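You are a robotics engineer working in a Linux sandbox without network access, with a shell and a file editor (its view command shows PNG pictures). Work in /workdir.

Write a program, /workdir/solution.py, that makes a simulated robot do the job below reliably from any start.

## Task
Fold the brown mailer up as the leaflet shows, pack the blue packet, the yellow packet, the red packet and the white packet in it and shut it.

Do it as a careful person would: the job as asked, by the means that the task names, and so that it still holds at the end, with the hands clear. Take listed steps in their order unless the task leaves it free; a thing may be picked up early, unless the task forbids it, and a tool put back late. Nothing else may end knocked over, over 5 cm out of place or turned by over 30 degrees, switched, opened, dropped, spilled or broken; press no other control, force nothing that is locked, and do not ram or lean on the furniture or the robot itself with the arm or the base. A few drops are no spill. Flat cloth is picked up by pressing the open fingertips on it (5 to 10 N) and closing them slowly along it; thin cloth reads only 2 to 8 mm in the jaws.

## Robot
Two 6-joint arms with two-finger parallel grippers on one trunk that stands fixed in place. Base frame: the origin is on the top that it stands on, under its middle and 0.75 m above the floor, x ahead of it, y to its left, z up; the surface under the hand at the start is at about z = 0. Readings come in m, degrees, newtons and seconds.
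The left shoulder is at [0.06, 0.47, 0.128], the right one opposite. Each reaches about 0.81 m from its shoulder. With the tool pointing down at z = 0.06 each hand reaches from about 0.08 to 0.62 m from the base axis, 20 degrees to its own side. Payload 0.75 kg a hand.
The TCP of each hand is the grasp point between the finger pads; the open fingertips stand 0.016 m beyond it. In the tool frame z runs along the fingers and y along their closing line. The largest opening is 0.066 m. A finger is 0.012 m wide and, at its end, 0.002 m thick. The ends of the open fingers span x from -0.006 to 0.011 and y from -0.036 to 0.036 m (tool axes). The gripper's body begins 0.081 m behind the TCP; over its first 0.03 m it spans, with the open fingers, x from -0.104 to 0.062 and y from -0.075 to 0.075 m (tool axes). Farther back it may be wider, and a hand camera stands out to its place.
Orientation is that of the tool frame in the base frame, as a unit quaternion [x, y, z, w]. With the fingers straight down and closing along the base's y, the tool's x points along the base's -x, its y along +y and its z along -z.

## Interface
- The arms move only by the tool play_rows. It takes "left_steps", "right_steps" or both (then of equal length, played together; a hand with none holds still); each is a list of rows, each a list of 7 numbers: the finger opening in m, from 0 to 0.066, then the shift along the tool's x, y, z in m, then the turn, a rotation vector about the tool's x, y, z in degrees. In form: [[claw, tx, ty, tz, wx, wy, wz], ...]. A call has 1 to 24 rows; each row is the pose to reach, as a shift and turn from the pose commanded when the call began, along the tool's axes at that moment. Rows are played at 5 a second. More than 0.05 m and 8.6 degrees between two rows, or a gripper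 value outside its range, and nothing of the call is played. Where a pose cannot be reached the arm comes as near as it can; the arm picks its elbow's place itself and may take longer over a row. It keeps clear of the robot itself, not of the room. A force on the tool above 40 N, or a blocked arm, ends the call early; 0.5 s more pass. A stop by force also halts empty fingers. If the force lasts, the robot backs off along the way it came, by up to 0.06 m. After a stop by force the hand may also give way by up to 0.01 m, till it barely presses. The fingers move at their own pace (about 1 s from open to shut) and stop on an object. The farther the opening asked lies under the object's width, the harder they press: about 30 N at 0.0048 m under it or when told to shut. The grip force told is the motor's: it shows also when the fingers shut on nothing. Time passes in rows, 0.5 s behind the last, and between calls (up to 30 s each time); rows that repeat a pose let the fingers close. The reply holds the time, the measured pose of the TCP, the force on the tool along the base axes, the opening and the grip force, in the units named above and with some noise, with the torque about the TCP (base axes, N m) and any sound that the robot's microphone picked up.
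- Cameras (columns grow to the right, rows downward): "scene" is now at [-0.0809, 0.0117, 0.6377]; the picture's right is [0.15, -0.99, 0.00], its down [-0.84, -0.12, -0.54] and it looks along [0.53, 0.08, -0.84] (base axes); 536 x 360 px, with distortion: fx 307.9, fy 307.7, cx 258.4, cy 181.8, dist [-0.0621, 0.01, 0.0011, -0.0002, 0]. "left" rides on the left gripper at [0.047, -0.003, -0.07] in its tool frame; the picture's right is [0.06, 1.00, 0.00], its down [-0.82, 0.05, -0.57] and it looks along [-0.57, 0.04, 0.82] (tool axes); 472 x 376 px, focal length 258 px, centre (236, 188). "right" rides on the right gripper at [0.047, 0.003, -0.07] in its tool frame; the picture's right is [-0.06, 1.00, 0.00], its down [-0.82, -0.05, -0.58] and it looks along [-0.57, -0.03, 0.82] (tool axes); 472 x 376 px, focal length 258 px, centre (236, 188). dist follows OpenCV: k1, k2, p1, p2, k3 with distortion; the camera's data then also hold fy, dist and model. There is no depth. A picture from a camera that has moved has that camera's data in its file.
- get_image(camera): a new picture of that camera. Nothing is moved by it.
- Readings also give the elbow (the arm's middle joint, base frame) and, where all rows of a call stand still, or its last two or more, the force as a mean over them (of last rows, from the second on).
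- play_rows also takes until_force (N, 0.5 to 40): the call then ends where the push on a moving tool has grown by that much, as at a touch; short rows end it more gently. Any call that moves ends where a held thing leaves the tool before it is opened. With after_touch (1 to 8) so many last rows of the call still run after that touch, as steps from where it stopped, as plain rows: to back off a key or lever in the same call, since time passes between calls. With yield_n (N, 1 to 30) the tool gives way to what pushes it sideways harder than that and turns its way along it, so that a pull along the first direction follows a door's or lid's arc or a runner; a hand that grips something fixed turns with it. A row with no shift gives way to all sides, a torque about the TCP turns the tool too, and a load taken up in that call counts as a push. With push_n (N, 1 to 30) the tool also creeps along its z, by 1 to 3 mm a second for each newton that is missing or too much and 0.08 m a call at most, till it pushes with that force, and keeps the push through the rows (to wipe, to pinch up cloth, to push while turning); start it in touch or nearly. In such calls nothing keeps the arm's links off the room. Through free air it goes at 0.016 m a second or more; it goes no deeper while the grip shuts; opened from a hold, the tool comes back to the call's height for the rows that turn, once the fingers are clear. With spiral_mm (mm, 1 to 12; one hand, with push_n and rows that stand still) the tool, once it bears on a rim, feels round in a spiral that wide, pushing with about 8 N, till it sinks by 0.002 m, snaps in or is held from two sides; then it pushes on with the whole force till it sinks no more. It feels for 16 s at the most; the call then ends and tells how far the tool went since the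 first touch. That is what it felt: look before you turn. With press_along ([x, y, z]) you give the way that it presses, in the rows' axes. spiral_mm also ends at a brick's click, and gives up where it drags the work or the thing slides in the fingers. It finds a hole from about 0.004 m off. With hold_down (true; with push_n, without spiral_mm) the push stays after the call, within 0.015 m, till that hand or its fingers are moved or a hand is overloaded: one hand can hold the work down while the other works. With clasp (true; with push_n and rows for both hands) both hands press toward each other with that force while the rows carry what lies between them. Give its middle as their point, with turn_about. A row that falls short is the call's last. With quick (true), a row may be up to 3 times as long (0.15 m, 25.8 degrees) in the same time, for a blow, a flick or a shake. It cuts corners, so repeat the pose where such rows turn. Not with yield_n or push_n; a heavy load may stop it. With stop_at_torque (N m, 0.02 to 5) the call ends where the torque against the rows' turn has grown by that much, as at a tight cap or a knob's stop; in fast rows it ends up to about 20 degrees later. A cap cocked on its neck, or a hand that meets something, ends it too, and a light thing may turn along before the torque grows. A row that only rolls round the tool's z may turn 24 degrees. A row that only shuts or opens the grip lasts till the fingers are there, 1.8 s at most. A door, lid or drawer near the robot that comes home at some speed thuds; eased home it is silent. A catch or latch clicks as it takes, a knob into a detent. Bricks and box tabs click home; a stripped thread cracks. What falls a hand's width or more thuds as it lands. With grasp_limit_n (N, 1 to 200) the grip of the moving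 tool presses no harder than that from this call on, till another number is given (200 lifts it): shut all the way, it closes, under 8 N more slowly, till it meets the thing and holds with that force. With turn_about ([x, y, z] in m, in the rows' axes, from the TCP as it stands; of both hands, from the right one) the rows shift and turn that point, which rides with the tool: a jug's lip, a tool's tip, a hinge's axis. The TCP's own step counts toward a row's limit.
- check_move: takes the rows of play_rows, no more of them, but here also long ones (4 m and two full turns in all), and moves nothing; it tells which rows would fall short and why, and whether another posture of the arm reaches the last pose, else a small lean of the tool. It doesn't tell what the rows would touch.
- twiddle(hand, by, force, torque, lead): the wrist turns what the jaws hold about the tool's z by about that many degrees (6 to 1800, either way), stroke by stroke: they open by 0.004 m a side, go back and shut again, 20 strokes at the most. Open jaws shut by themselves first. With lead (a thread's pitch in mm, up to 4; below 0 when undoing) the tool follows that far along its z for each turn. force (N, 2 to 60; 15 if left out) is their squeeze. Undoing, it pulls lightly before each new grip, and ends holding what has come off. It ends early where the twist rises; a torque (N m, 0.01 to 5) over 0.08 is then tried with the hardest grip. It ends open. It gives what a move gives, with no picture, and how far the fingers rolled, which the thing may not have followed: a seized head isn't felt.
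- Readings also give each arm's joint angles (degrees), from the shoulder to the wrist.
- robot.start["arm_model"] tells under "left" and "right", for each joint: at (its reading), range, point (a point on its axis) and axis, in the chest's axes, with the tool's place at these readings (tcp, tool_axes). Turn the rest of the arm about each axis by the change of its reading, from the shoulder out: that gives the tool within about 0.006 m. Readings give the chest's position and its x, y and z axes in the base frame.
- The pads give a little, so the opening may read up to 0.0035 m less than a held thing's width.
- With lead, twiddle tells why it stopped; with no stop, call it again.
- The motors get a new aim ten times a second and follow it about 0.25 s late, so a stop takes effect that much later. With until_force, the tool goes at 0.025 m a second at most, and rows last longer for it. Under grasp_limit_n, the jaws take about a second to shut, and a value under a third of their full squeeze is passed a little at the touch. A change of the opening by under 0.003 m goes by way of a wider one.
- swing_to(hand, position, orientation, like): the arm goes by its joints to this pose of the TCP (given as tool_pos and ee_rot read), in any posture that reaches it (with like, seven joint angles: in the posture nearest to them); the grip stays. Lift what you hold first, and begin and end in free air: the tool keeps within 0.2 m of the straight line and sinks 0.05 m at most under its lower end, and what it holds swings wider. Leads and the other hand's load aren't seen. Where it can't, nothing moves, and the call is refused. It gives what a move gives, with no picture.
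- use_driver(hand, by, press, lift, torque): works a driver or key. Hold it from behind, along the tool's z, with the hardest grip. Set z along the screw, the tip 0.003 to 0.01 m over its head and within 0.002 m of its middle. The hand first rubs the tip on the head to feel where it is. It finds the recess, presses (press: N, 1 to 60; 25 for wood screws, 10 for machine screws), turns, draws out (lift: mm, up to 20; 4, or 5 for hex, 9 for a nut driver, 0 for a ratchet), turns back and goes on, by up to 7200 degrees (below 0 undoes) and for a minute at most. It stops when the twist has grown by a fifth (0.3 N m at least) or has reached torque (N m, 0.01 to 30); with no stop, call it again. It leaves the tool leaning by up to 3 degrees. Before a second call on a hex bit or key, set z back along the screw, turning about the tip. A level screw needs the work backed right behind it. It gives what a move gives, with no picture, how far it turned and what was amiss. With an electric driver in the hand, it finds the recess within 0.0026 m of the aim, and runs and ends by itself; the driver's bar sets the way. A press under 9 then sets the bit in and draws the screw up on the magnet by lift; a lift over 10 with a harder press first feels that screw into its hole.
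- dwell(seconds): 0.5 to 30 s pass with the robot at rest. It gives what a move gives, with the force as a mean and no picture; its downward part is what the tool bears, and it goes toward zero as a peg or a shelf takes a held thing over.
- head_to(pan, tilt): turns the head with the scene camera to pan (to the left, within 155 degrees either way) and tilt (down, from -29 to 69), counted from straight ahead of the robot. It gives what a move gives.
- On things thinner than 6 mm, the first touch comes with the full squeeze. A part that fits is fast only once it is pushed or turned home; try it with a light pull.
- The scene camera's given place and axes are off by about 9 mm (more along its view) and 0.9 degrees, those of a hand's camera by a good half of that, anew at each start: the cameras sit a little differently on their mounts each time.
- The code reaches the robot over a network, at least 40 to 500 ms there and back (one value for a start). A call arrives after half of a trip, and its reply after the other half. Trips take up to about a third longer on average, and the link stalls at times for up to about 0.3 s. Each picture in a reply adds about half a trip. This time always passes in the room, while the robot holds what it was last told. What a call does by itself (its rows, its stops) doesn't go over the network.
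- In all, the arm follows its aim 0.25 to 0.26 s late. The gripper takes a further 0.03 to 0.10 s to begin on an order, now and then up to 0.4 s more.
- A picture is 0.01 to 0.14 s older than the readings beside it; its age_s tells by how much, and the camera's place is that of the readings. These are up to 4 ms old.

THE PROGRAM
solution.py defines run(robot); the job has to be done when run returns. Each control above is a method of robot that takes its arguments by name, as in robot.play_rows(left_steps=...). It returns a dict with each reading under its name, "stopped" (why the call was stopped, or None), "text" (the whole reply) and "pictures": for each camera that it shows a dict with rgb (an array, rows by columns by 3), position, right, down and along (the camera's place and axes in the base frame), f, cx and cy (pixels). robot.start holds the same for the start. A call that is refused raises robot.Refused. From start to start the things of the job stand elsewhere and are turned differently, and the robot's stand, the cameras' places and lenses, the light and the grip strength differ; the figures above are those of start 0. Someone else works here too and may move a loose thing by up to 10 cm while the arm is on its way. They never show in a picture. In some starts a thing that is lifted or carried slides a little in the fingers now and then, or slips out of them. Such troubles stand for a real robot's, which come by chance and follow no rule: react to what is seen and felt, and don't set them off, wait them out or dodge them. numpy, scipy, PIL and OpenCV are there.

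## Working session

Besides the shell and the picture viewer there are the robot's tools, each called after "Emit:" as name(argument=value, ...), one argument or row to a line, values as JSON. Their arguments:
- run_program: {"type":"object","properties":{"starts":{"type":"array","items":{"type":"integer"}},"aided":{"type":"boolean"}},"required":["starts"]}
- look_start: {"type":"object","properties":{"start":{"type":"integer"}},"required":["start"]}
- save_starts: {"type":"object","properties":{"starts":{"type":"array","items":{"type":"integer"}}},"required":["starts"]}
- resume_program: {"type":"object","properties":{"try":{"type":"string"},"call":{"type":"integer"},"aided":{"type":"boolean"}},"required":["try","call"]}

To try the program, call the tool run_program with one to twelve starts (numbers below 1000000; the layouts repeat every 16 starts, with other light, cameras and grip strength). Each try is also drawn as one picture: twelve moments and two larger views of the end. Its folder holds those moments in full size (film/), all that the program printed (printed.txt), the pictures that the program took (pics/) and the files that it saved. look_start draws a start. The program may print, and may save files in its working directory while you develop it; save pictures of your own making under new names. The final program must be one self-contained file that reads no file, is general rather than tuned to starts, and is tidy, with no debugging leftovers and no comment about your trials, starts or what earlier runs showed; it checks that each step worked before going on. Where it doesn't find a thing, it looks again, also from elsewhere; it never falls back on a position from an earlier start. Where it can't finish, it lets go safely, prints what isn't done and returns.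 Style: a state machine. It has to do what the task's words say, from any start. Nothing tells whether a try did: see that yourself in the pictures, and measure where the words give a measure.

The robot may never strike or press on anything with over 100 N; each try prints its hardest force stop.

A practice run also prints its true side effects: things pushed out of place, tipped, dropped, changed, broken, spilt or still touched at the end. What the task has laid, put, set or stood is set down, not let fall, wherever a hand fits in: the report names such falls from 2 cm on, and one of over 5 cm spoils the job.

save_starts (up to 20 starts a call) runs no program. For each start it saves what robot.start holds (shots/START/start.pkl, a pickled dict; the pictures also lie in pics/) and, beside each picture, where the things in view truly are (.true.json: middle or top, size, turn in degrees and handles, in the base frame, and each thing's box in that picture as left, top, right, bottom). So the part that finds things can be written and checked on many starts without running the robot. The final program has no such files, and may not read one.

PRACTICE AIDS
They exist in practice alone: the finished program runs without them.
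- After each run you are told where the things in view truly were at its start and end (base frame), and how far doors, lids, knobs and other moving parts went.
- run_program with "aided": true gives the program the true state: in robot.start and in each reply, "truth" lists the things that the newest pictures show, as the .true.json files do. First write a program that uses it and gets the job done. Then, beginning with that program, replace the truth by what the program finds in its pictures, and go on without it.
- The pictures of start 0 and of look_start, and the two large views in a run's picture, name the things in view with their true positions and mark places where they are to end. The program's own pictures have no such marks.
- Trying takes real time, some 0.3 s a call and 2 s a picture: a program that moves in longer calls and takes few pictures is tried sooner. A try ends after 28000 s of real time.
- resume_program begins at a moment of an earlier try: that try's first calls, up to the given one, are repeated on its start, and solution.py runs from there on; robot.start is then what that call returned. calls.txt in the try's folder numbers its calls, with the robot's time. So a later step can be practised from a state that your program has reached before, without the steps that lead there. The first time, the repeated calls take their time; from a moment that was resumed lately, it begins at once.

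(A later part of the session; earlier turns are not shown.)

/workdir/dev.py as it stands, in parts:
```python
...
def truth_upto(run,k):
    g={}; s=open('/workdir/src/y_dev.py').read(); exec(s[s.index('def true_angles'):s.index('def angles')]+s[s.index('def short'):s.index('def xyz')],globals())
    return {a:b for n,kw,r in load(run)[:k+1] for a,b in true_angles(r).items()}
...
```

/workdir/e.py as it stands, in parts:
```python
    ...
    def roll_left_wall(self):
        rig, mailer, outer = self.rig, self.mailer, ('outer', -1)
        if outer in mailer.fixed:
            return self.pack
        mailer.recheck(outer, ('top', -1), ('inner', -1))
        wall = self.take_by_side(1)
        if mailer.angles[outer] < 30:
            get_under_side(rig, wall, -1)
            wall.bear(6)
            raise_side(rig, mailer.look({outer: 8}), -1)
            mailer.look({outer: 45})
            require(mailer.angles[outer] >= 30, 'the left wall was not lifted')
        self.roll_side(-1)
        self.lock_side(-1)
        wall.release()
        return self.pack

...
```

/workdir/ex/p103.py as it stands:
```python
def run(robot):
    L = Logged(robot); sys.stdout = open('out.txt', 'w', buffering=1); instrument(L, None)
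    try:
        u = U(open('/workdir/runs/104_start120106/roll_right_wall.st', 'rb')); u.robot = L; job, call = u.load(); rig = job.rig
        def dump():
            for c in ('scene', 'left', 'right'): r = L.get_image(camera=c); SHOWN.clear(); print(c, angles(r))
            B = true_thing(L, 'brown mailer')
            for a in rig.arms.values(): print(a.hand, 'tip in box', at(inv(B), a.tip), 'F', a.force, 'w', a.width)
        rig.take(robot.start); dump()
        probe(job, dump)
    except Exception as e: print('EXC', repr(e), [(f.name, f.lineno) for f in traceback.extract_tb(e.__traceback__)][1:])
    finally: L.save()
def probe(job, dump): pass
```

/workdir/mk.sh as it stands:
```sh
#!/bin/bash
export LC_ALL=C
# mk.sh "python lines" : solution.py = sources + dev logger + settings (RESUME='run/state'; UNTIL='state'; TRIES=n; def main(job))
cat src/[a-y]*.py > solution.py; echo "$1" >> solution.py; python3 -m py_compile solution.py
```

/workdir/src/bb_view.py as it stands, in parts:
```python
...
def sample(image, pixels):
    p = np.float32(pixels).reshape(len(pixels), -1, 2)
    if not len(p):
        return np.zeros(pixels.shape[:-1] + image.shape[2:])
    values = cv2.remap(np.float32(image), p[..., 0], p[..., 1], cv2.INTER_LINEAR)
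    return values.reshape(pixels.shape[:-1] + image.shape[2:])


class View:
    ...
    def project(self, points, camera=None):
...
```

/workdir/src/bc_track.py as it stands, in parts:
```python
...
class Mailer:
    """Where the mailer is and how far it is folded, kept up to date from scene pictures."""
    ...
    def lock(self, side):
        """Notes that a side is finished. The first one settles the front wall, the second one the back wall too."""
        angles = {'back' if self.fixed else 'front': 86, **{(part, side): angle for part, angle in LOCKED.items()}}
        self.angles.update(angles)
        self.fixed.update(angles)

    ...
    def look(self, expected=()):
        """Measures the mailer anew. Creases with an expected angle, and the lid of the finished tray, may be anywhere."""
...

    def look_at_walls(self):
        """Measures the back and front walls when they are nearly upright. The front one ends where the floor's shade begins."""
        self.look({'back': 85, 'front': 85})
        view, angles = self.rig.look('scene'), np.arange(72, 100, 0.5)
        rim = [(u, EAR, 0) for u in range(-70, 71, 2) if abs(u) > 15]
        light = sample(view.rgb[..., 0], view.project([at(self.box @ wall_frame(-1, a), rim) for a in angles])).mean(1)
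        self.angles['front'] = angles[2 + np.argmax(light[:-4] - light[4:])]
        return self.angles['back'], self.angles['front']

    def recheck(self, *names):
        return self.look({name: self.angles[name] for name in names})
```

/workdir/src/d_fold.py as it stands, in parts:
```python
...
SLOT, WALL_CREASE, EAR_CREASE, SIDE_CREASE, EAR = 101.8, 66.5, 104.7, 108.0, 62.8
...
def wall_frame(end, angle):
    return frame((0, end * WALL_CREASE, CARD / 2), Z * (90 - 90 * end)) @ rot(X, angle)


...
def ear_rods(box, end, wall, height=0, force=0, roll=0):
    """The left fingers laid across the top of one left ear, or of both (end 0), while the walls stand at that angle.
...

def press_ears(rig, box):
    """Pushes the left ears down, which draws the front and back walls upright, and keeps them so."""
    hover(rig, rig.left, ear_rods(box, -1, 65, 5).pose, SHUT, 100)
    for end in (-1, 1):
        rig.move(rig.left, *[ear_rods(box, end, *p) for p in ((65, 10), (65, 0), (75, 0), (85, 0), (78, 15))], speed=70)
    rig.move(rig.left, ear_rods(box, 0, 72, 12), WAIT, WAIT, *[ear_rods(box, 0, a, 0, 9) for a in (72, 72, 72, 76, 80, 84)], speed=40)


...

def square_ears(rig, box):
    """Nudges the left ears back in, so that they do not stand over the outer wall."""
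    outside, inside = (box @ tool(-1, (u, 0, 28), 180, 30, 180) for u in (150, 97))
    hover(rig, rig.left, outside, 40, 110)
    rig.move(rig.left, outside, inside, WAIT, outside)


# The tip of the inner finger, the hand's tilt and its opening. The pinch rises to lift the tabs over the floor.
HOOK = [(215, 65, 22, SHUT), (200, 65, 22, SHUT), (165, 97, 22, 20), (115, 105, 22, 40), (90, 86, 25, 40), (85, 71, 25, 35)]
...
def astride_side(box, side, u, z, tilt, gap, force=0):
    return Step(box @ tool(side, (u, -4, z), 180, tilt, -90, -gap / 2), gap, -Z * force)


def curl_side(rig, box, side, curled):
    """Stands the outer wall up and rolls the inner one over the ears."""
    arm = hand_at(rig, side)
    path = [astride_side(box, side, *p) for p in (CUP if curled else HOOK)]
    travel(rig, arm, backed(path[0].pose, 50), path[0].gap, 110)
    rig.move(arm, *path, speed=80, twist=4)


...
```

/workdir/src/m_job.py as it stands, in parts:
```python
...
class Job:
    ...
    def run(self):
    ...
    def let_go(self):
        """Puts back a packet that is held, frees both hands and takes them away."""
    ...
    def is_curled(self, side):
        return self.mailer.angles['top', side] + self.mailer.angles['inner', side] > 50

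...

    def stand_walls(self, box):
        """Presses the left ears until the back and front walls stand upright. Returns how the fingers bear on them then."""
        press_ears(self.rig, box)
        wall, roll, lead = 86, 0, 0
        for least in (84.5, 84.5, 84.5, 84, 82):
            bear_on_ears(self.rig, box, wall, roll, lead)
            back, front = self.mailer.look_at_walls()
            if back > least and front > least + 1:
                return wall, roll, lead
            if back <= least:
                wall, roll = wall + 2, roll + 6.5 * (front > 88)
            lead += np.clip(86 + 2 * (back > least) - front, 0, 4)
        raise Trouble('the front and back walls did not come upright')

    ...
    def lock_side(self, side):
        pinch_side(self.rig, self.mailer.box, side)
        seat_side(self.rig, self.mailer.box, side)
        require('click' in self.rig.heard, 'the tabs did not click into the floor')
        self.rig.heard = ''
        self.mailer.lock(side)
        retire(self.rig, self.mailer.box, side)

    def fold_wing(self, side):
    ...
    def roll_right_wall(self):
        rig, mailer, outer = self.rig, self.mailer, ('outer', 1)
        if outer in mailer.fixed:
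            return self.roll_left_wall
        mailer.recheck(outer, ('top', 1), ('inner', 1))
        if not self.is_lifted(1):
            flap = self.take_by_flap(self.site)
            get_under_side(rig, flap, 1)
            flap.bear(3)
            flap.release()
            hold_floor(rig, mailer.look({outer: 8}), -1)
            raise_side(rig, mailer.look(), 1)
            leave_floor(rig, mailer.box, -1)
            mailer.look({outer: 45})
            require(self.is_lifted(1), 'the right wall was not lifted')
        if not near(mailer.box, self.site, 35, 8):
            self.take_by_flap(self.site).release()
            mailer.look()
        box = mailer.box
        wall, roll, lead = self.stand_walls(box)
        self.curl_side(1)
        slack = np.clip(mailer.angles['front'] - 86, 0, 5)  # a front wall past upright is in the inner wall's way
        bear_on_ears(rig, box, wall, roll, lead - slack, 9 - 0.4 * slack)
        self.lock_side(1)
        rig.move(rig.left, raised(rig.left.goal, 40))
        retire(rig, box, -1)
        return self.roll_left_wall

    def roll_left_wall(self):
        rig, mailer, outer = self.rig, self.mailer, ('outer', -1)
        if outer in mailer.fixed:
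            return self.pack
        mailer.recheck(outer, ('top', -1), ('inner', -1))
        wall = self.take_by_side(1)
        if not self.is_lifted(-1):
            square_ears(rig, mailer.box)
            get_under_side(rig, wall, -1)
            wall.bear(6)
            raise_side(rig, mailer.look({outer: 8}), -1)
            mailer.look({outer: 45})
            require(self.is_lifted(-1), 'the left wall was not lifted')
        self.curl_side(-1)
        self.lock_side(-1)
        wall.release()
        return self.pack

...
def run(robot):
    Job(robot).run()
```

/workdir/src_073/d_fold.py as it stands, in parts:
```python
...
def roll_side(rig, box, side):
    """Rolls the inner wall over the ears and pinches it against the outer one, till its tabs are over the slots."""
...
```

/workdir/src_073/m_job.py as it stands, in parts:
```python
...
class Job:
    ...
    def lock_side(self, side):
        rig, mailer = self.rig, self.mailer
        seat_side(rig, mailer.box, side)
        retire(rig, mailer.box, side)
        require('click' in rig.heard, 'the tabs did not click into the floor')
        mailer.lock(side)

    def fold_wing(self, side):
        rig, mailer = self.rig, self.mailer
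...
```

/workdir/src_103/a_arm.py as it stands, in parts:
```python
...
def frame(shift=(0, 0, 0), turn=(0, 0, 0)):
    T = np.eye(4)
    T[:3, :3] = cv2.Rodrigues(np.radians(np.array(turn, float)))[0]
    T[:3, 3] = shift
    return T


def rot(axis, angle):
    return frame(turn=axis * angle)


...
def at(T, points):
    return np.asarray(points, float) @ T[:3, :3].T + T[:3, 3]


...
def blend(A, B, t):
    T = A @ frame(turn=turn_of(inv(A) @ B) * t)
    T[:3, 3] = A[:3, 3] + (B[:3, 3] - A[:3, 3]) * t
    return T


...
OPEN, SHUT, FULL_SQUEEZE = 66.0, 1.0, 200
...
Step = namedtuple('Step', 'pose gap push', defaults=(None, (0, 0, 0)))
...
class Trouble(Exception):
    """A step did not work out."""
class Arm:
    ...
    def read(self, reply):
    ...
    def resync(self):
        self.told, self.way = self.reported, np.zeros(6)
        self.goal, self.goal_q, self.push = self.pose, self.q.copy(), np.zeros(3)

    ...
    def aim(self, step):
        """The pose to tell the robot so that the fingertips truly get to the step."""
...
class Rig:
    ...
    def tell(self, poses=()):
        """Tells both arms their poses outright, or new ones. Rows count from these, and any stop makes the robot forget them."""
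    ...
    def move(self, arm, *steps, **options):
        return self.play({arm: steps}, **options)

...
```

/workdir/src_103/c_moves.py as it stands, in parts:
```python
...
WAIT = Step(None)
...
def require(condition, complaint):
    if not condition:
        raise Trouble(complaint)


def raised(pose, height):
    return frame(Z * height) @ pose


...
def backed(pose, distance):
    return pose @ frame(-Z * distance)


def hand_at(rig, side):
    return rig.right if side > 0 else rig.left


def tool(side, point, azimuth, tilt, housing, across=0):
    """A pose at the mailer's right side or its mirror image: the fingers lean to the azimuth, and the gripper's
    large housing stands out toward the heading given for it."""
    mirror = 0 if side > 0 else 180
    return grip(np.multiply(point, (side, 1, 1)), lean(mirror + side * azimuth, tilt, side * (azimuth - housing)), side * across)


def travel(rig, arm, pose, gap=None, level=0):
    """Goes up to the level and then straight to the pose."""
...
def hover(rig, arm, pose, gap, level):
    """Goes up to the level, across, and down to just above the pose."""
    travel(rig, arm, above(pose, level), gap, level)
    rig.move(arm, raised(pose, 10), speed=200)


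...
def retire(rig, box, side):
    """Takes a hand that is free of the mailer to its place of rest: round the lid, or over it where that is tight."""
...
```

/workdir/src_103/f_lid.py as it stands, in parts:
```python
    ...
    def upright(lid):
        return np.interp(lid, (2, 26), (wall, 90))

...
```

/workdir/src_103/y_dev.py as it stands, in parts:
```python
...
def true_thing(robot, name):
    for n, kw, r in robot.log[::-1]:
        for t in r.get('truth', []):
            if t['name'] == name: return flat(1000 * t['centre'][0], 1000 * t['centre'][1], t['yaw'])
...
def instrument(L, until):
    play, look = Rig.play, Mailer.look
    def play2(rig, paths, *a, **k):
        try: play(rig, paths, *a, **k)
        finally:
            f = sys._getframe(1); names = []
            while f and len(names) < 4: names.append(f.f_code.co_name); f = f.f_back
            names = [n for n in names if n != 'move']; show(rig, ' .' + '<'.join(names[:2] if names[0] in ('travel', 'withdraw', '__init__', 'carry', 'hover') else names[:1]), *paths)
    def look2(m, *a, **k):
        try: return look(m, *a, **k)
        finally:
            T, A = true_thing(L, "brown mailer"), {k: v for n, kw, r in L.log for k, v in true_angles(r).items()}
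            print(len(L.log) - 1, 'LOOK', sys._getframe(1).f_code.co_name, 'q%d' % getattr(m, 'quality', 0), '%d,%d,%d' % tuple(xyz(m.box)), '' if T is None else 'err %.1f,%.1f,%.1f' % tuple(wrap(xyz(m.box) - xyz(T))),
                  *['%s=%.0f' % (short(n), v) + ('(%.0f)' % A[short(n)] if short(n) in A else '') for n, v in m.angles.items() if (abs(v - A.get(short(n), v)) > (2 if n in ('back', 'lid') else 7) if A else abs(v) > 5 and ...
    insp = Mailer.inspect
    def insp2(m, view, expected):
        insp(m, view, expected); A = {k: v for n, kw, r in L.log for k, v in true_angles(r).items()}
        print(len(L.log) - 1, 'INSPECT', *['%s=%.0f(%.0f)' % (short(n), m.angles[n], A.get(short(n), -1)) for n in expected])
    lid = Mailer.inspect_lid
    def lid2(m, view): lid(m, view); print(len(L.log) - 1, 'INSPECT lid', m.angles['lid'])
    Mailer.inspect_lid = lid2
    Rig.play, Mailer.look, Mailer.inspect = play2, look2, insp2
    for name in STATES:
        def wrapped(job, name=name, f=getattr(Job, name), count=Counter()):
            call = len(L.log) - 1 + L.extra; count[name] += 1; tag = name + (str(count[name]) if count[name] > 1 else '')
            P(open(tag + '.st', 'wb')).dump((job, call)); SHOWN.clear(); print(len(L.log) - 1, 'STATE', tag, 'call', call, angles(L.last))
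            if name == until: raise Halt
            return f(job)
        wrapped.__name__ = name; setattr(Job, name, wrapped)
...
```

Emit:
resume_program(
  try="103_start120106",
  call=339,
  aided=true,
)

```text
start 120106: the program ran to its end; ended at 829 s after 44 calls; force stops 1, the hardest at 43 N; side effects: sample box right side is still touched; sample box right inner is still touched; sample box left front ear is still touched; sample box left back ear is still touched; picture: runs/110_start120106/film.png
truly, at the start (base frame, m): brown mailer middle [0.07, 0.288, 0.002], turned -78.0 degrees; blue packet middle [0.463, 0.284, 0.008], turned 138.0 degrees; brown mailer inside top [0.074, 0.289, 0.003], turned -78.0 degrees; yellow packet middle [0.101, -0.052, 0.008], turned -168.0 degrees; red packet middle [0.348, -0.103, 0.008], turned 82.0 degrees; white packet middle [0.489, 0.156, 0.008], turned 58.0 degrees; leaflet middle [0.494, -0.56, 0.133], turned -90.0 degrees; large grey hook middle [0.301, -0.376, 0.005], turned -10.0 degrees; brown mailer tuck flap middle [0.351, 0.348, 0.002], turned to -0.0 degrees (shut 90.0, open 0.0); brown mailer left lid wing middle [0.236, 0.447, 0.002], turned to 0.0 degrees (shut 90.0, open 0.0); teal dryer arm middle [0.475, 0.548, 0.008], turned -173.0 degrees; brown mailer lid middle [0.26, 0.329, 0.002], turned to 0.0 degrees (shut 90.0, open 0.0); white neck cover middle [0.275, -0.26, 0.007], turned -78.0 degrees; brown mailer left back ear middle [0.136, 0.44, 0.002], turned to 0.0 degrees (shut 90.0, open 0.0); black grip pad middle [0.195, -0.305, 0.004], turned -105.0 degrees; white hanger frame middle [0.157, -0.56, 0.01], turned -90.0 degrees
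truly, at the end (base frame, m): brown mailer middle [0.25, 0.087, 0.002], turned -91.0 degrees; blue packet middle [0.441, 0.47, 0.008], turned -180.0 degrees; brown mailer inside top [0.254, 0.087, 0.003], turned -91.0 degrees; yellow packet middle [0.487, 0.402, 0.008], turned -154.0 degrees; red packet middle [0.539, 0.502, 0.008], turned 73.0 degrees; white packet middle [0.35, 0.466, 0.008], turned -1.0 degrees; brown mailer right outer wall middle [0.248, -0.028, 0.032], turned to 77.3 degrees (shut 90.0, open 0.0); brown mailer right wall top middle [0.248, -0.034, 0.066], turned to 30.1 degrees (shut 90.0, open 0.0); brown mailer right inner wall middle [0.249, -0.004, 0.059], turned to 91.3 degrees (shut 90.0, open 0.0); brown mailer right front ear middle [0.21, -0.018, 0.034], turned to 87.9 degrees (shut 90.0, open 0.0); brown mailer right back ear middle [0.288, -0.02, 0.034], turned to 87.8 degrees (shut 90.0, open 0.0); brown mailer left front ear middle [0.213, 0.192, 0.034], turned to 90.7 degrees (shut 90.0, open 0.0); brown mailer left back ear middle [0.291, 0.192, 0.034], turned to 87.3 degrees (shut 90.0, open 0.0); brown mailer left outer wall middle [0.253, 0.227, 0.002], turned to 0.1 degrees (shut 90.0, open 0.0); brown mailer left wall top middle [0.253, 0.262, 0.002], turned to 0.6 degrees (shut 90.0, open 0.0); brown mailer left lid wing middle [0.33, 0.206, 0.131], turned to 0.6 degrees (shut 90.0, open 0.0)
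truly, parts that move: brown mailer tuck flap turns from 90 (shut) to 0 (open) degrees: -0 at the start, -0.6 to -0 on the way, -0.6 at the end; brown mailer left lid wing turns from 90 (shut) to 0 (open) degrees: 0 at the start, 0 to 0.7 on the way, 0.6 at the end; brown mailer lid turns from 90 (shut) to 0 (open) degrees: 0 at the start, -0.6 to 0 on the way, -0.5 at the end; brown mailer left back ear turns from 90 (shut) to 0 (open) degrees: 0 at the start, 0 to 88.5 on the way, 87.3 at the end; brown mailer right wall top turns from 90 (shut) to 0 (open) degrees: 59.1 at the start, 30.1 to 67.6 on the way, 30.1 at the end; brown mailer right inner wall turns from 90 (shut) to 0 (open) degrees: 12.5 at the start, 11.7 to 121.9 on the way, 91.3 at the end; brown mailer left front ear turns from 90 (shut) to 0 (open) degrees: 78.3 at the start, 78.3 to 90.7 on the way, 90.7 at the end; brown mailer right outer wall turns from 90 (shut) to 0 (open) degrees: 90.3 at the start, 50.5 to 90.4 on the way, 77.3 at the end
```

```bash
cd /workdir; d=runs/$(ls runs | tail -1); echo $d; grep -vE '(travel|hover|retire)[^=]*$' $d/out.txt | cut -c1-130 | tail -n +23
```

```text
runs/110_start120106
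35  .go r e-0,-2,-1 F-4,-7,4 w47.8 rbe=86 row=64
36  .go r e1,-3,-2 F-7,-14,9 w36.1 rbe=90 rfe=91 row=90
37  .go r e2,-2,1 F-3,-8,10 w36.3 M250,87,2/-91/0 riw=71 rwt=36
38  .go r e2,-3,-2 F-4,-7,6 w43.2 rbe=89 rfe=89 riw=81 row=88 rwt=55
39  .go r e1,-2,-3 F-5,-7,6 w47.8 riw=79 row=84 rwt=53
40  .go r e1,-1,-4 F-2,-5,7 w49.4 riw=73 rwt=59
41  .go r e2,-1,-4 F-2,-4,4 w49.5 riw=70 rwt=61
STOP 42 stopped in row 8 (right hand): the force on the tool passed its limit at 43 N (the readings are from after the stop); the 
44  .go r e-0,1,2 F1,4,4 w54.9 lbe=87 lfe=91 rbe=88 rfe=88 riw=91 row=77 rwt=30
EXC Trouble('stopped in row 8 (right hand): the force on the tool passed its limit at 43 N (the readings are from after the stop);
```

```bash
cd /workdir; python3 - <<'E'
p='src/bc_track.py'; s=open(p).read()
old=s[s.index("    def look_at_walls"):s.index("    def recheck")]
new='''    def front_wall(self):
        """Measures the front wall when it is nearly upright: its top edge is where the shade on the floor begins."""
        view, angles = self.rig.look('scene'), np.arange(72, 100, 0.5)
        rim = [(u, EAR, 0) for u in range(-70, 71, 2) if abs(u) > 15]
        light = sample(view.rgb[..., 0], view.project([at(self.box @ wall_frame(-1, a), rim) for a in angles])).mean(1)
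        return angles[2 + np.argmax(light[:-4] - light[4:])]

'''
s=s.replace(old,new); open(p,'w').write(s)
p='src/m_job.py'; s=open(p).read()
old=s[s.index("    def stand_walls"):s.index("    def curl_side")]
s=s.replace(old,'')
old=s[s.index("        box = mailer.box\n        wall, roll, lead"):s.index("        return self.roll_left_wall\n\n    def roll_left_wall")]
new='''        if self.is_curled(1):
            square_ears(rig, mailer.box)
        ears = EarPress(rig, mailer)
        self.curl_side(1)
        ears.ease_front()
        self.lock_side(1)
        ears.release()
'''
s=s.replace(old,new); open(p,'w').write(s)
p='src/d_fold.py'; s=open(p).read()
old=s[s.index("def press_ears"):s.index("def square_ears")]
new='''class EarPress:
    """The left hand pushes the left ears down, which draws the front and back walls upright, and keeps them so."""

    def __init__(self, rig, mailer):
        self.rig, self.mailer, self.box = rig, mailer, mailer.box
        self.wall, self.roll, self.lead = 86, 0, 0  # the front wall is pushed farther than the back wall by the lead
        box, arm = self.box, rig.left
        hover(rig, arm, ear_rods(box, -1, 65, 5).pose, SHUT, 100)
        for end in (-1, 1):
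            rig.move(arm, *[ear_rods(box, end, *p) for p in ((65, 10), (65, 0), (75, 0), (85, 0), (78, 15))], speed=70)
        rig.move(arm, ear_rods(box, 0, 72, 12), WAIT, WAIT, *[ear_rods(box, 0, a, 0, 9) for a in (72, 72, 72, 76, 80, 84)], speed=40)
        for least in (84.5, 84.5, 84.5, 84, 82):
            self.bear()
            mailer.look({'back': 85, 'front': 85})
            lagging, self.front = mailer.angles['back'] < least, mailer.front_wall()
            if not lagging and self.front > least:
                return
            self.wall += 2 * lagging
            self.roll += 6.5 * (lagging and self.front > 88)
            self.lead += np.clip(88 - 2 * lagging - self.front, 0, 4)
        raise Trouble('the front and back walls did not come upright')

    def bear(self, force=9):
        rods = ear_rods(self.box @ frame(0.4 * self.lead * Y), 0, self.wall + self.lead / 2, self.roll / 3, force, self.roll - self.lead)
        self.rig.move(self.rig.left, rods, rods, speed=30)

    def ease_front(self):
        """Sets the front wall just short of upright. Steeper, it is in the inner wall's way; flatter, its ear is."""
        slack = np.clip(self.front - 86, 0, 5)
        self.lead -= slack
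        self.bear(9 - 0.4 * slack)
        for _ in range(3):
            front = self.mailer.front_wall()
            if front > 82:
                return
            self.lead += min(86 - front, 5)
            self.bear()

    def release(self):
        self.rig.move(self.rig.left, raised(self.rig.left.goal, 40))
        retire(self.rig, self.box, -1)


'''
s=s.replace(old,new); open(p,'w').write(s)
p='src/y_dev.py'; s=open(p).read()
s=s.replace("    Mailer.inspect_lid = lid2\n","    Mailer.inspect_lid = lid2\n    fw = Mailer.front_wall\n    def fw2(m): a = fw(m); print(len(L.log) - 1, 'FRONT', a); return a\n    Mailer.front_wall = fw2\n")
open(p,'w').write(s)
E
cat > ex/p103d.py <<'E'
def probe(job, dump):
    rig, m = job.rig, job.mailer; R = rig.right
    T = true_thing(rig.robot, 'brown mailer'); box = m.box = frame((3.2, -.3, 0)) @ T @ rot(Z, .4)
    m.angles.update({('outer', 1): 41, ('top', 1): 45, ('inner', 1): 55, 'back': 87, 'front': 85})
    for arm in rig.arms.values(): arm.resync()
    rig.left.told = rig.left.aim(ear_rods(box @ frame(-2 * Y), 0, 85.5, 7 / 3, 7, 12))
    R.aim(astride_side(box, 1, *HOOK[-2])); R.told = R.aim(astride_side(box, 1, *HOOK[-1]))
    e = EarPress.__new__(EarPress); e.rig, e.mailer, e.box, e.wall, e.roll, e.lead, e.front = rig, m, box, 88, 7, -5, 83
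    e.ease_front(); job.lock_side(1); e.release(); job.roll_left_wall()
E
./mk.sh "$(cat ex/p103.py ex/p103d.py)"
```

```text
(no output)
```

Emit:
resume_program(
  try="103_start120106",
  call=339,
  aided=true,
)

```text
start 120106: the program ran to its end; ended at 775 s after 18 calls; force stops 0; side effects: sample box right inner is still touched; sample box left front ear is still touched; sample box left back ear is still touched; picture: runs/111_start120106/film.png
truly, at the start (base frame, m): brown mailer middle [0.07, 0.288, 0.002], turned -78.0 degrees; blue packet middle [0.463, 0.284, 0.008], turned 138.0 degrees; brown mailer inside top [0.074, 0.289, 0.003], turned -78.0 degrees; yellow packet middle [0.101, -0.052, 0.008], turned -168.0 degrees; red packet middle [0.348, -0.103, 0.008], turned 82.0 degrees; white packet middle [0.489, 0.156, 0.008], turned 58.0 degrees; leaflet middle [0.494, -0.56, 0.133], turned -90.0 degrees; large grey hook middle [0.301, -0.376, 0.005], turned -10.0 degrees; brown mailer tuck flap middle [0.351, 0.348, 0.002], turned to -0.0 degrees (shut 90.0, open 0.0); brown mailer left lid wing middle [0.236, 0.447, 0.002], turned to 0.0 degrees (shut 90.0, open 0.0); teal dryer arm middle [0.475, 0.548, 0.008], turned -173.0 degrees; brown mailer lid middle [0.26, 0.329, 0.002], turned to 0.0 degrees (shut 90.0, open 0.0); white neck cover middle [0.275, -0.26, 0.007], turned -78.0 degrees; brown mailer left back ear middle [0.136, 0.44, 0.002], turned to 0.0 degrees (shut 90.0, open 0.0); black grip pad middle [0.195, -0.305, 0.004], turned -105.0 degrees; white hanger frame middle [0.157, -0.56, 0.01], turned -90.0 degrees
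truly, at the end (base frame, m): brown mailer middle [0.245, 0.091, 0.002], turned -90.0 degrees; blue packet middle [0.441, 0.47, 0.008], turned -180.0 degrees; brown mailer inside top [0.249, 0.091, 0.003], turned -90.0 degrees; yellow packet middle [0.487, 0.402, 0.008], turned -154.0 degrees; red packet middle [0.539, 0.502, 0.008], turned 73.0 degrees; white packet middle [0.35, 0.466, 0.008], turned -1.0 degrees; brown mailer left front ear middle [0.203, 0.203, 0.035], turned to 75.1 degrees (shut 90.0, open 0.0); brown mailer right inner wall middle [0.246, -0.034, 0.068], turned to 66.6 degrees (shut 90.0, open 0.0); brown mailer left back ear middle [0.281, 0.198, 0.033], turned to 85.8 degrees (shut 90.0, open 0.0); brown mailer right front ear middle [0.206, -0.016, 0.035], turned to 87.3 degrees (shut 90.0, open 0.0); brown mailer left outer wall middle [0.243, 0.231, 0.002], turned to 0.8 degrees (shut 90.0, open 0.0); brown mailer right wall top middle [0.246, -0.061, 0.051], turned to 39.9 degrees (shut 90.0, open 0.0); brown mailer right outer wall middle [0.246, -0.039, 0.024], turned to 46.3 degrees (shut 90.0, open 0.0); brown mailer right back ear middle [0.283, -0.016, 0.033], turned to 85.3 degrees (shut 90.0, open 0.0); brown mailer left wall top middle [0.243, 0.266, 0.002], turned to 0.6 degrees (shut 90.0, open 0.0); brown mailer left lid wing middle [0.314, 0.212, 0.131], turned to 0.6 degrees (shut 90.0, open 0.0)
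truly, parts that move: brown mailer tuck flap turns from 90 (shut) to 0 (open) degrees: -0 at the start, -0 to -0 on the way, -0 at the end; brown mailer left lid wing turns from 90 (shut) to 0 (open) degrees: 0 at the start, 0 to 0.7 on the way, 0.6 at the end; brown mailer lid turns from 90 (shut) to 0 (open) degrees: 0 at the start, 0 to 0 on the way, 0 at the end; brown mailer left back ear turns from 90 (shut) to 0 (open) degrees: 0 at the start, 0 to 86.8 on the way, 85.8 at the end; brown mailer right wall top turns from 90 (shut) to 0 (open) degrees: 59.1 at the start, 39 to 72.3 on the way, 39.9 at the end; brown mailer right inner wall turns from 90 (shut) to 0 (open) degrees: 12.5 at the start, 10.9 to 111.9 on the way, 66.6 at the end; brown mailer left front ear turns from 90 (shut) to 0 (open) degrees: 78.3 at the start, 75.1 to 78.3 on the way, 75.1 at the end; brown mailer right outer wall turns from 90 (shut) to 0 (open) degrees: 90.3 at the start, 46.3 to 90.4 on the way, 46.3 at the end
```

```bash
cd /workdir; d=runs/$(ls runs | tail -1); echo $d; grep -vE '(travel|hover|retire)[^=]*$' $d/out.txt | cut -c1-130 | tail -n +6
```

```text
runs/111_start120106
4  .bear l e-5,2,-5 F4,-1,-4 w35.4 
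5 FRONT 81.0
6  .bear l e-5,3,-4 F-4,2,15 w29.3 fw=81 lfe=77 rfe=93 riw=11 rwt=61
7 FRONT 83.5
8  .pinch_side r e-1,1,2 F1,3,6 w31.2 fw=83 lfe=76 rfe=89 riw=87 row=89 rwt=72
9  .pinch_side r e1,-1,-3 F0,1,-9 w8.7 M244,91,4/-90/1 lbe=87 lfe=78 low=1 riw=112 row=90 rwt=68
10  .pinch_side r e1,-1,-6 F1,1,17 w9.1 M245,91,2/-90/0 fw=84 lbe=86 lfe=76 riw=111 rwt=69
11  .pinch_side r e1,-2,-7 F0,1,16 w8.8 riw=109 rwt=71
12  .pinch_side r e2,-2,1 F1,3,-6 w66.0 rwt=70
15  .seat_side r e-1,2,1 F1,5,-6 w23.7 rbe=86 rfe=87 riw=64 row=51 rwt=39
16  .travel<hover r e0,4,3 F-0,-3,4 w23.7 riw=67 rwt=40
17  .hover<seat_side r e-1,1,-1 F-0,-2,3 w23.7 riw=73 row=46 rwt=43
18  .seat_side r e-0,2,-1 F1,5,-6 w23.7 riw=67 rwt=40
EXC Trouble('the tabs did not click into the floor') [('probe', 2107), ('lock_side', 1743), ('require', 969)]
```

```bash
cd /workdir && cat > ex/p103e.py <<'E'
def seat_side(rig, box, side, slant=0):
    arm = hand_at(rig, side)
    for u in (102, 99):
        pose, start = (box @ frame((0, -36 - slant / 3, 66), X * slant) @ tool(side, (u + d, 12, 0), 180, 0, 180) for d in (0, 4))
        hover(rig, arm, start, 24, 80)
        for s in (raised(blend(start, pose, .5), 5), pose, *[Step(pose, None, -f * (Z + .15 * side * box[:3, 0])) for f in (7, 14, 20)]): rig.move(arm, s, speed=40)
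        rig.move(arm, raised(pose, 20), speed=40)
E
./mk.sh "$(cat ex/p103.py ex/p103d.py ex/p103e.py | sed 's/; job.roll_left_wall()//')"
```

```text
(no output)
```

Emit:
resume_program(
  try="103_start120106",
  call=339,
  aided=true,
)

```text
start 120106: the program ran to its end; ended at 780 s after 28 calls; force stops 0; side effects: sample box left front ear is still touched; sample box left back ear is still touched; picture: runs/112_start120106/film.png
truly, at the start (base frame, m): brown mailer middle [0.07, 0.288, 0.002], turned -78.0 degrees; blue packet middle [0.463, 0.284, 0.008], turned 138.0 degrees; brown mailer inside top [0.074, 0.289, 0.003], turned -78.0 degrees; yellow packet middle [0.101, -0.052, 0.008], turned -168.0 degrees; red packet middle [0.348, -0.103, 0.008], turned 82.0 degrees; white packet middle [0.489, 0.156, 0.008], turned 58.0 degrees; leaflet middle [0.494, -0.56, 0.133], turned -90.0 degrees; large grey hook middle [0.301, -0.376, 0.005], turned -10.0 degrees; brown mailer tuck flap middle [0.351, 0.348, 0.002], turned to -0.0 degrees (shut 90.0, open 0.0); brown mailer left lid wing middle [0.236, 0.447, 0.002], turned to 0.0 degrees (shut 90.0, open 0.0); teal dryer arm middle [0.475, 0.548, 0.008], turned -173.0 degrees; brown mailer lid middle [0.26, 0.329, 0.002], turned to 0.0 degrees (shut 90.0, open 0.0); white neck cover middle [0.275, -0.26, 0.007], turned -78.0 degrees; brown mailer left back ear middle [0.136, 0.44, 0.002], turned to 0.0 degrees (shut 90.0, open 0.0); black grip pad middle [0.195, -0.305, 0.004], turned -105.0 degrees; white hanger frame middle [0.157, -0.56, 0.01], turned -90.0 degrees
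truly, at the end (base frame, m): brown mailer middle [0.244, 0.091, 0.002], turned -90.0 degrees; blue packet middle [0.441, 0.47, 0.008], turned -180.0 degrees; brown mailer inside top [0.248, 0.091, 0.003], turned -90.0 degrees; yellow packet middle [0.487, 0.402, 0.008], turned -154.0 degrees; red packet middle [0.539, 0.502, 0.008], turned 73.0 degrees; white packet middle [0.35, 0.466, 0.008], turned -1.0 degrees; brown mailer left front ear middle [0.203, 0.204, 0.034], turned to 73.6 degrees (shut 90.0, open 0.0); brown mailer right inner wall middle [0.245, -0.029, 0.07], turned to 64.0 degrees (shut 90.0, open 0.0); brown mailer left back ear middle [0.281, 0.198, 0.032], turned to 85.5 degrees (shut 90.0, open 0.0); brown mailer right front ear middle [0.206, -0.015, 0.034], turned to 87.6 degrees (shut 90.0, open 0.0); brown mailer left outer wall middle [0.244, 0.231, 0.002], turned to 0.7 degrees (shut 90.0, open 0.0); brown mailer right wall top middle [0.245, -0.057, 0.054], turned to 41.1 degrees (shut 90.0, open 0.0); brown mailer right outer wall middle [0.245, -0.037, 0.026], turned to 50.8 degrees (shut 90.0, open 0.0); brown mailer left wall top middle [0.244, 0.266, 0.002], turned to 0.6 degrees (shut 90.0, open 0.0); brown mailer right back ear middle [0.282, -0.016, 0.032], turned to 86.3 degrees (shut 90.0, open 0.0); brown mailer left lid wing middle [0.313, 0.212, 0.131], turned to 0.6 degrees (shut 90.0, open 0.0)
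truly, parts that move: brown mailer tuck flap turns from 90 (shut) to 0 (open) degrees: -0 at the start, -0 to -0 on the way, -0 at the end; brown mailer left lid wing turns from 90 (shut) to 0 (open) degrees: 0 at the start, 0 to 0.7 on the way, 0.6 at the end; brown mailer lid turns from 90 (shut) to 0 (open) degrees: 0 at the start, 0 to 0 on the way, 0 at the end; brown mailer left back ear turns from 90 (shut) to 0 (open) degrees: 0 at the start, 0 to 86.5 on the way, 85.5 at the end; brown mailer right wall top turns from 90 (shut) to 0 (open) degrees: 59.1 at the start, 41.1 to 75.9 on the way, 41.1 at the end; brown mailer right inner wall turns from 90 (shut) to 0 (open) degrees: 12.5 at the start, 10.9 to 112 on the way, 64 at the end; brown mailer left front ear turns from 90 (shut) to 0 (open) degrees: 78.3 at the start, 73.6 to 78.3 on the way, 73.6 at the end; brown mailer right outer wall turns from 90 (shut) to 0 (open) degrees: 90.3 at the start, 47.7 to 90.4 on the way, 50.8 at the end
```

```bash
cd /workdir; d=runs/$(ls runs | tail -1); echo $d; cat $d/out.txt | cut -c1-130 | tail -n +10
```

```text
runs/112_start120106
8  .pinch_side r e-1,2,2 F1,3,6 w31.2 fw=83 lfe=76 rfe=89 riw=83 row=89 rwt=76
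9  .pinch_side r e-0,-1,-1 F1,2,-7 w8.3 M244,91,4/-90/1 fw=84 lbe=86 lfe=78 low=2 riw=112 row=90 rwt=68
10  .pinch_side r e1,-1,-3 F-3,-8,20 w8.3 M244,91,2/-90/0 lbe=86 lfe=76 riw=110 rwt=70
11  .pinch_side r e1,-1,-1 F-2,-6,22 w8.3 
12  .pinch_side r e1,-1,1 F1,3,-6 w65.8 rbe=86 rfe=86 riw=64 row=51 rwt=41
13  .travel<hover r e1,1,4 F2,6,-0 w24.3 
14  .hover<seat_side r e0,0,0 F1,2,5 w24.3 riw=69 row=49 rwt=43
15  .seat_side r e-0,-1,-1 F-5,-13,2 w24.3 riw=73 row=48 rwt=46
16  .seat_side r e0,2,3 F-3,-10,3 w24.4 rfe=95 row=53
17  .seat_side r e-0,4,2 F0,-2,11 w24.2 rfe=98 row=54
18  .seat_side r e-0,6,2 F-2,-5,15 w24.1 rfe=100 row=56
19  .seat_side r e-0,7,2 F3,4,22 w24.1 bw=89 fw=85 lfe=74 rfe=102 row=57
20  .seat_side r e-0,2,0 F1,3,-8 w24.3 rfe=88 riw=64 row=51 rwt=41
21  .travel<hover r e-1,1,-1 F-1,-2,-3 w24.3 riw=68 row=49 rwt=42
22  .hover<seat_side r e-1,1,-0 F-0,2,5 w24.3 riw=70 rwt=44
23  .seat_side r e-1,-0,1 F-1,-2,3 w24.3 fw=84 riw=73 row=48 rwt=45
24  .seat_side r e-0,2,4 F-5,-12,3 w24.4 rfe=91 row=51
25  .seat_side r e-0,4,3 F-1,-4,11 w24.3 fw=85 rfe=94 row=53
26  .seat_side r e-0,5,3 F-1,-2,15 w24.2 rfe=96 riw=75 row=54 rwt=44
27  .seat_side r e-0,6,2 F1,0,20 w24.2 riw=77 rwt=42
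28  .seat_side r e-1,1,1 F2,2,-7 w24.3 rfe=88 riw=64 row=51
EXC Trouble('the tabs did not click into the floor') [('probe', 2107), ('lock_side', 1743), ('require', 969)]
```

```bash
cd /workdir; python3 - <<'E'
p='src/d_fold.py'; s=open(p).read()
s=s.replace("            if front > 82:\n","            if front > 84:\n").replace("self.lead += min(86 - front, 5)","self.lead += min(87 - front, 5)")
s=s.replace("if not lagging and self.front > least:","if not lagging and self.front > least + 1:")
old=s[s.index("# The tip of the inner finger"):s.index("def seat_side")]
new='''# The tip of the inner finger, the hand's tilt and its opening: to stand a side up, to curl it, and to close it.
# A fresh side is pinched low and rising, to lift its tabs over the floor; one that has sprung open is pinched high.
Roll = namedtuple('Roll', 'stand curl pinch')
FIRST_ROLL = Roll([(215, 65, 22, SHUT), (200, 65, 22, SHUT), (165, 97, 22, 20), (115, 105, 22, 40), (90, 86, 25, 40), (85, 71, 25, 35)],
                  [(85, 60, 20, 35), (87, 50, 10, 31), (86, 38, 0, 31), (84, 12, 0, 31)],
                  [(94, 9, 0, 21), (100, 11, 0, 9), (103, 15, 0, 3), (103, 19, 0, 3)])
SECOND_ROLL = Roll([(135, 72, 30, OPEN), (100, 72, 30, OPEN), (75, 83, 30, OPEN), (56, 81, 30, OPEN)],
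                   [(84, 63, 30, 31), (89, 57, 22, 23), (95, 53, 10, 16)],
                   [(100, 51, 0, 9), (103, 51, 0, 3), (103, 52, 0, 3)])


def astride_side(box, side, u, z, tilt, gap, force=0):
    return Step(box @ tool(side, (u, -4, z), 180, tilt, -90, -gap / 2), gap, -Z * force)


def stand_side(rig, box, side, roll):
    """Stands the outer wall up, with the inner one over the ears."""
    arm = hand_at(rig, side)
    path = [astride_side(box, side, *p) for p in roll.stand]
    travel(rig, arm, backed(path[0].pose, 50), path[0].gap, 110)
    rig.move(arm, *path, speed=80, twist=4)


def pinch_side(rig, box, side, roll):
    """Pinches the inner wall against the outer one, then strokes it down with a light grip, so that its tabs go into the slots."""
    def fingers(z, gap, force=0):
        return astride_side(box, side, EAR_CREASE - gap / 2, z, 0, gap, force)

    arm, level = hand_at(rig, side), roll.pinch[-1][1] - 4
    rig.move(arm, *[astride_side(box, side, *p) for p in roll.curl], speed=40, twist=4)
    for _ in range(5):
        if arm.width > 10:
            rig.move(arm, *[astride_side(box, side, *p) for p in roll.pinch], WAIT, speed=25, twist=4)
    require(arm.width <= 10, 'the inner wall does not close')
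    rig.move(arm, fingers(level, 3), *[fingers(level, 3, 18)] * 2, speed=25)
    rig.move(arm, *[fingers(level, 3, 18)] * 4, *[fingers(13, 3, 18)] * 4, speed=5, squeeze=12)
    rig.move(arm, fingers(12, 3), fingers(12, 9), fingers(12, 15), fingers(14, 26), fingers(45, OPEN), fingers(100, OPEN), squeeze=12)


'''
s=s.replace(old,new); open(p,'w').write(s)
p='src/m_job.py'; s=open(p).read()
old=s[s.index("    def curl_side"):s.index("        seat_side(self.rig, self.mailer.box, side)")]
new='''    def roll_side(self, side, ears=None):
        """Rolls a lifted side over its ears until its tabs click into the floor."""
        rig, mailer = self.rig, self.mailer
        roll = SECOND_ROLL if self.is_curled(side) else FIRST_ROLL
        mailer.angles.update({('top', side): 45, ('inner', side): 55})
        stand_side(rig, mailer.box, side, roll)
        if ears:
            ears.ease_front()
        pinch_side(rig, mailer.box, side, roll)
'''
s=s.replace(old,new)
s=s.replace('''        seat_side(self.rig, self.mailer.box, side)
        require('click' in self.rig.heard, 'the tabs did not click into the floor')
        self.rig.heard = ''
        self.mailer.lock(side)
        retire(self.rig, self.mailer.box, side)
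''','''        seat_side(rig, mailer.box, side)
        require('click' in rig.heard, 'the tabs did not click into the floor')
        rig.heard = ''
        mailer.lock(side)
        retire(rig, mailer.box, side)
''')
s=s.replace('''        self.curl_side(1)
        ears.ease_front()
        self.lock_side(1)
''','''        self.roll_side(1, ears)
''').replace('''        self.curl_side(-1)
        self.lock_side(-1)
''','''        self.roll_side(-1)
''')
open(p,'w').write(s)
E
cat > ex/p103b.py <<'E'
def probe(job, dump):
    rig, m = job.rig, job.mailer; R = rig.right
    T = true_thing(rig.robot, 'brown mailer'); box = m.box = frame((3.2, -.3, 0)) @ T @ rot(Z, .4)
    m.angles.update({('outer', 1): 41, ('top', 1): 45, ('inner', 1): 55, 'back': 87, 'front': 85})
    for arm in rig.arms.values(): arm.resync()
    rig.left.told = rig.left.aim(ear_rods(box @ frame(-2 * Y), 0, 85.5, 7 / 3, 7, 12))
    R.told = R.aim(astride_side(box, 1, *FIRST_ROLL.stand[-1])); rig.tell()
    pinch_side(rig, box, 1, FIRST_ROLL)
    job.let_go(); job.find_things = job.roll_right_wall; job.roll_left_wall = None; job.run()
TRIES=1
E
./mk.sh "$(cat ex/p103.py ex/p103b.py)"
```

```text
(no output)
```

Emit:
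resume_program(
  try="103_start120106",
  call=339,
  aided=true,
)

```text
start 120106: the program ran to its end; ended at 861 s after 57 calls; force stops 0; side effects: none; picture: runs/113_start120106/film.png
truly, at the start (base frame, m): brown mailer middle [0.07, 0.288, 0.002], turned -78.0 degrees; blue packet middle [0.463, 0.284, 0.008], turned 138.0 degrees; brown mailer inside top [0.074, 0.289, 0.003], turned -78.0 degrees; yellow packet middle [0.101, -0.052, 0.008], turned -168.0 degrees; red packet middle [0.348, -0.103, 0.008], turned 82.0 degrees; white packet middle [0.489, 0.156, 0.008], turned 58.0 degrees; leaflet middle [0.494, -0.56, 0.133], turned -90.0 degrees; large grey hook middle [0.301, -0.376, 0.005], turned -10.0 degrees; brown mailer tuck flap middle [0.351, 0.348, 0.002], turned to -0.0 degrees (shut 90.0, open 0.0); brown mailer left lid wing middle [0.236, 0.447, 0.002], turned to 0.0 degrees (shut 90.0, open 0.0); teal dryer arm middle [0.475, 0.548, 0.008], turned -173.0 degrees; brown mailer lid middle [0.26, 0.329, 0.002], turned to 0.0 degrees (shut 90.0, open 0.0); white neck cover middle [0.275, -0.26, 0.007], turned -78.0 degrees; brown mailer left back ear middle [0.136, 0.44, 0.002], turned to 0.0 degrees (shut 90.0, open 0.0); black grip pad middle [0.195, -0.305, 0.004], turned -105.0 degrees; white hanger frame middle [0.157, -0.56, 0.01], turned -90.0 degrees
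truly, at the end (base frame, m): brown mailer middle [0.25, 0.086, 0.002], turned -91.0 degrees; blue packet middle [0.441, 0.47, 0.008], turned -180.0 degrees; brown mailer inside top [0.254, 0.086, 0.003], turned -91.0 degrees; yellow packet middle [0.487, 0.402, 0.008], turned -154.0 degrees; red packet middle [0.539, 0.502, 0.008], turned 73.0 degrees; white packet middle [0.35, 0.466, 0.008], turned -1.0 degrees; white neck cover middle [0.275, -0.26, 0.007], turned -78.0 degrees; wide steel spring middle [0.2, -0.235, 0.01], turned -70.0 degrees; black grip pad middle [0.195, -0.305, 0.004], turned -105.0 degrees; brown mailer right wall top middle [0.247, -0.066, 0.051], turned to 34.3 degrees (shut 90.0, open 0.0); large grey hook middle [0.301, -0.376, 0.005], turned -10.0 degrees; brown mailer right lid wing middle [0.354, -0.037, 0.125], turned to 0.0 degrees (shut 90.0, open 0.0); brown mailer left lid wing middle [0.359, 0.204, 0.125], turned to 0.6 degrees (shut 90.0, open 0.0); brown mailer right inner wall middle [0.248, -0.04, 0.069], turned to 70.1 degrees (shut 90.0, open 0.0); brown mailer left inner wall middle [0.254, 0.295, 0.003], turned to 0.4 degrees (shut 90.0, open 0.0); white hanger lever middle [0.094, -0.216, 0.004], turned -85.0 degrees
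truly, parts that move: brown mailer tuck flap turns from 90 (shut) to 0 (open) degrees: -0 at the start, -0.6 to -0 on the way, -0.6 at the end; brown mailer left lid wing turns from 90 (shut) to 0 (open) degrees: 0 at the start, 0 to 0.7 on the way, 0.6 at the end; brown mailer lid turns from 90 (shut) to 0 (open) degrees: 0 at the start, -0.6 to 0 on the way, -0.5 at the end; brown mailer left back ear turns from 90 (shut) to 0 (open) degrees: 0 at the start, 0 to 88.4 on the way, 79.3 at the end; brown mailer right wall top turns from 90 (shut) to 0 (open) degrees: 59.1 at the start, 33.8 to 67.6 on the way, 34.3 at the end; brown mailer right inner wall turns from 90 (shut) to 0 (open) degrees: 12.5 at the start, 11.7 to 121.9 on the way, 70.1 at the end; brown mailer left front ear turns from 90 (shut) to 0 (open) degrees: 78.3 at the start, 78.3 to 91.3 on the way, 87.2 at the end; brown mailer right outer wall turns from 90 (shut) to 0 (open) degrees: 90.3 at the start, 45.7 to 90.4 on the way, 46.4 at the end
```

```bash
cd /workdir; d=runs/$(ls runs | tail -1); echo $d; grep -vE '(travel|hover|retire)[^=]*$' $d/out.txt | cut -c1-130 | tail -n +16
```

```text
runs/113_start120106
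22  .square_ears l e-2,1,0 F5,-5,-5 w40.0 M250,85,2/-91/0 lbe=87 lfe=87
26  .__init__<roll_right_wall l e-0,1,-2 F7,-3,-7 w0.0 
27  .__init__<roll_right_wall l e-2,-1,0 F0,-2,-8 w0.0 
28  .__init__<roll_right_wall l e-2,1,-1 F2,1,14 w37.8 bw=83 fw=88 lbe=88 lfe=89
29  .bear l e-2,1,-1 F1,-0,14 w33.5 bw=84 fw=90
30 LOOK __init__ q0 253,84,-90 err 3.3,-0.6,0.1 rwt=50(34) riw=51(68)
31 FRONT 90.5
32  .travel<stand_side r e-1,-1,-1 F1,-0,5 w66.0 rfe=87 row=50
33  .stand_side r e2,-2,-0 F-6,-11,0 w66.0 rbe=89 rfe=89 row=86
34  .bear l e-2,1,-1 F3,-1,6 w38.7 fw=85 lbe=87
35 FRONT 86.5
STOP 36 stopped in row 9 (right hand): the held thing left the tool; the commanded pose is now the measured one
38  .pinch_side r e1,-1,-1 F-4,-12,-2 w15.9 M250,85,2/-91/1 lfe=91 riw=108 row=89 rwt=51
39  .pinch_side r e2,-1,-1 F-3,-10,-2 w7.9 M250,85,3/-91/1 low=1 rbe=90 riw=120 row=90 rwt=60
40  .pinch_side r e2,-1,-0 F3,4,27 w7.9 M250,86,2/-91/0
42  .pinch_side r e2,-1,-1 F2,3,23 w8.7 riw=116 rwt=64
43  .pinch_side r e0,-0,1 F1,2,-6 w66.0 rbe=84 rfe=87 riw=70 row=51 rwt=34
44  .travel<hover r e1,-0,-1 F1,1,4 w24.1 lfe=90 riw=76 row=48 rwt=36
45  .hover<seat_side r e1,-0,-1 F1,3,5 w24.2 riw=78
46  .seat_side r e-1,0,0 F0,2,-7 w24.2 rfe=84 riw=71 rwt=34
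47  .travel<hover r e0,1,0 F-4,-13,-0 w24.2 riw=76
48  .hover<seat_side r e0,0,-0 F0,0,5 w24.1 riw=80 row=46 rwt=37
49  .seat_side r e1,2,-1 F1,3,-7 w24.2 lbe=86 rfe=86 riw=72 rwt=34
roll right wall: the tabs did not click into the floor
50  .withdraw<let_go r e1,0,-1 F0,-1,-6 w44.2 bw=86 riw=70
53  .withdraw<let_go l e-1,0,-1 F6,-3,-6 w59.3 bw=72 fw=74 lbe=79 lfe=87
Not done: "roll right wall" and the steps after it. Packed: nothing.
```

```bash
cd /workdir; cat > ex/p103f.py <<'E'
old_pinch = pinch_side
def pinch_side(rig, box, side, roll):
    if roll is FIRST_ROLL: return old_pinch(rig, box, side, roll)
    def fingers(z, gap, force=0, tilt=0):
        return astride_side(box, side, EAR_CREASE - gap / 2, z, tilt, gap, force)
    arm = hand_at(rig, side)
    rig.move(arm, *[astride_side(box, side, *p) for p in [(84, 65, 30, 31), (91, 61, 22, 21), (96, 59, 10, 14)]], speed=40, twist=4)
    rig.move(arm, fingers(59, 9), fingers(59, 3), WAIT, WAIT, speed=25)
    rig.move(arm, *[fingers(59, 3, 18)] * 2, speed=25)
    for sq, z in ((24, 58), (20, 57), (20, 55), (16, 53), (16, 50), (12, 46)):
        rig.move(arm, *[fingers(z, 3, 18)] * 4, speed=5, squeeze=sq); print(rig.robot.last[arm.hand + '_grip_force'])
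    rig.move(arm, fingers(13, 3, 18), speed=15, squeeze=12)
    rig.move(arm, fingers(12, 3), fingers(12, 9), fingers(12, 15), fingers(14, 26), fingers(45, OPEN), fingers(100, OPEN), squeeze=12)
E
./mk.sh "$(cat ex/p103.py ex/p103b.py ex/p103f.py)"
```

```text
(no output)
```

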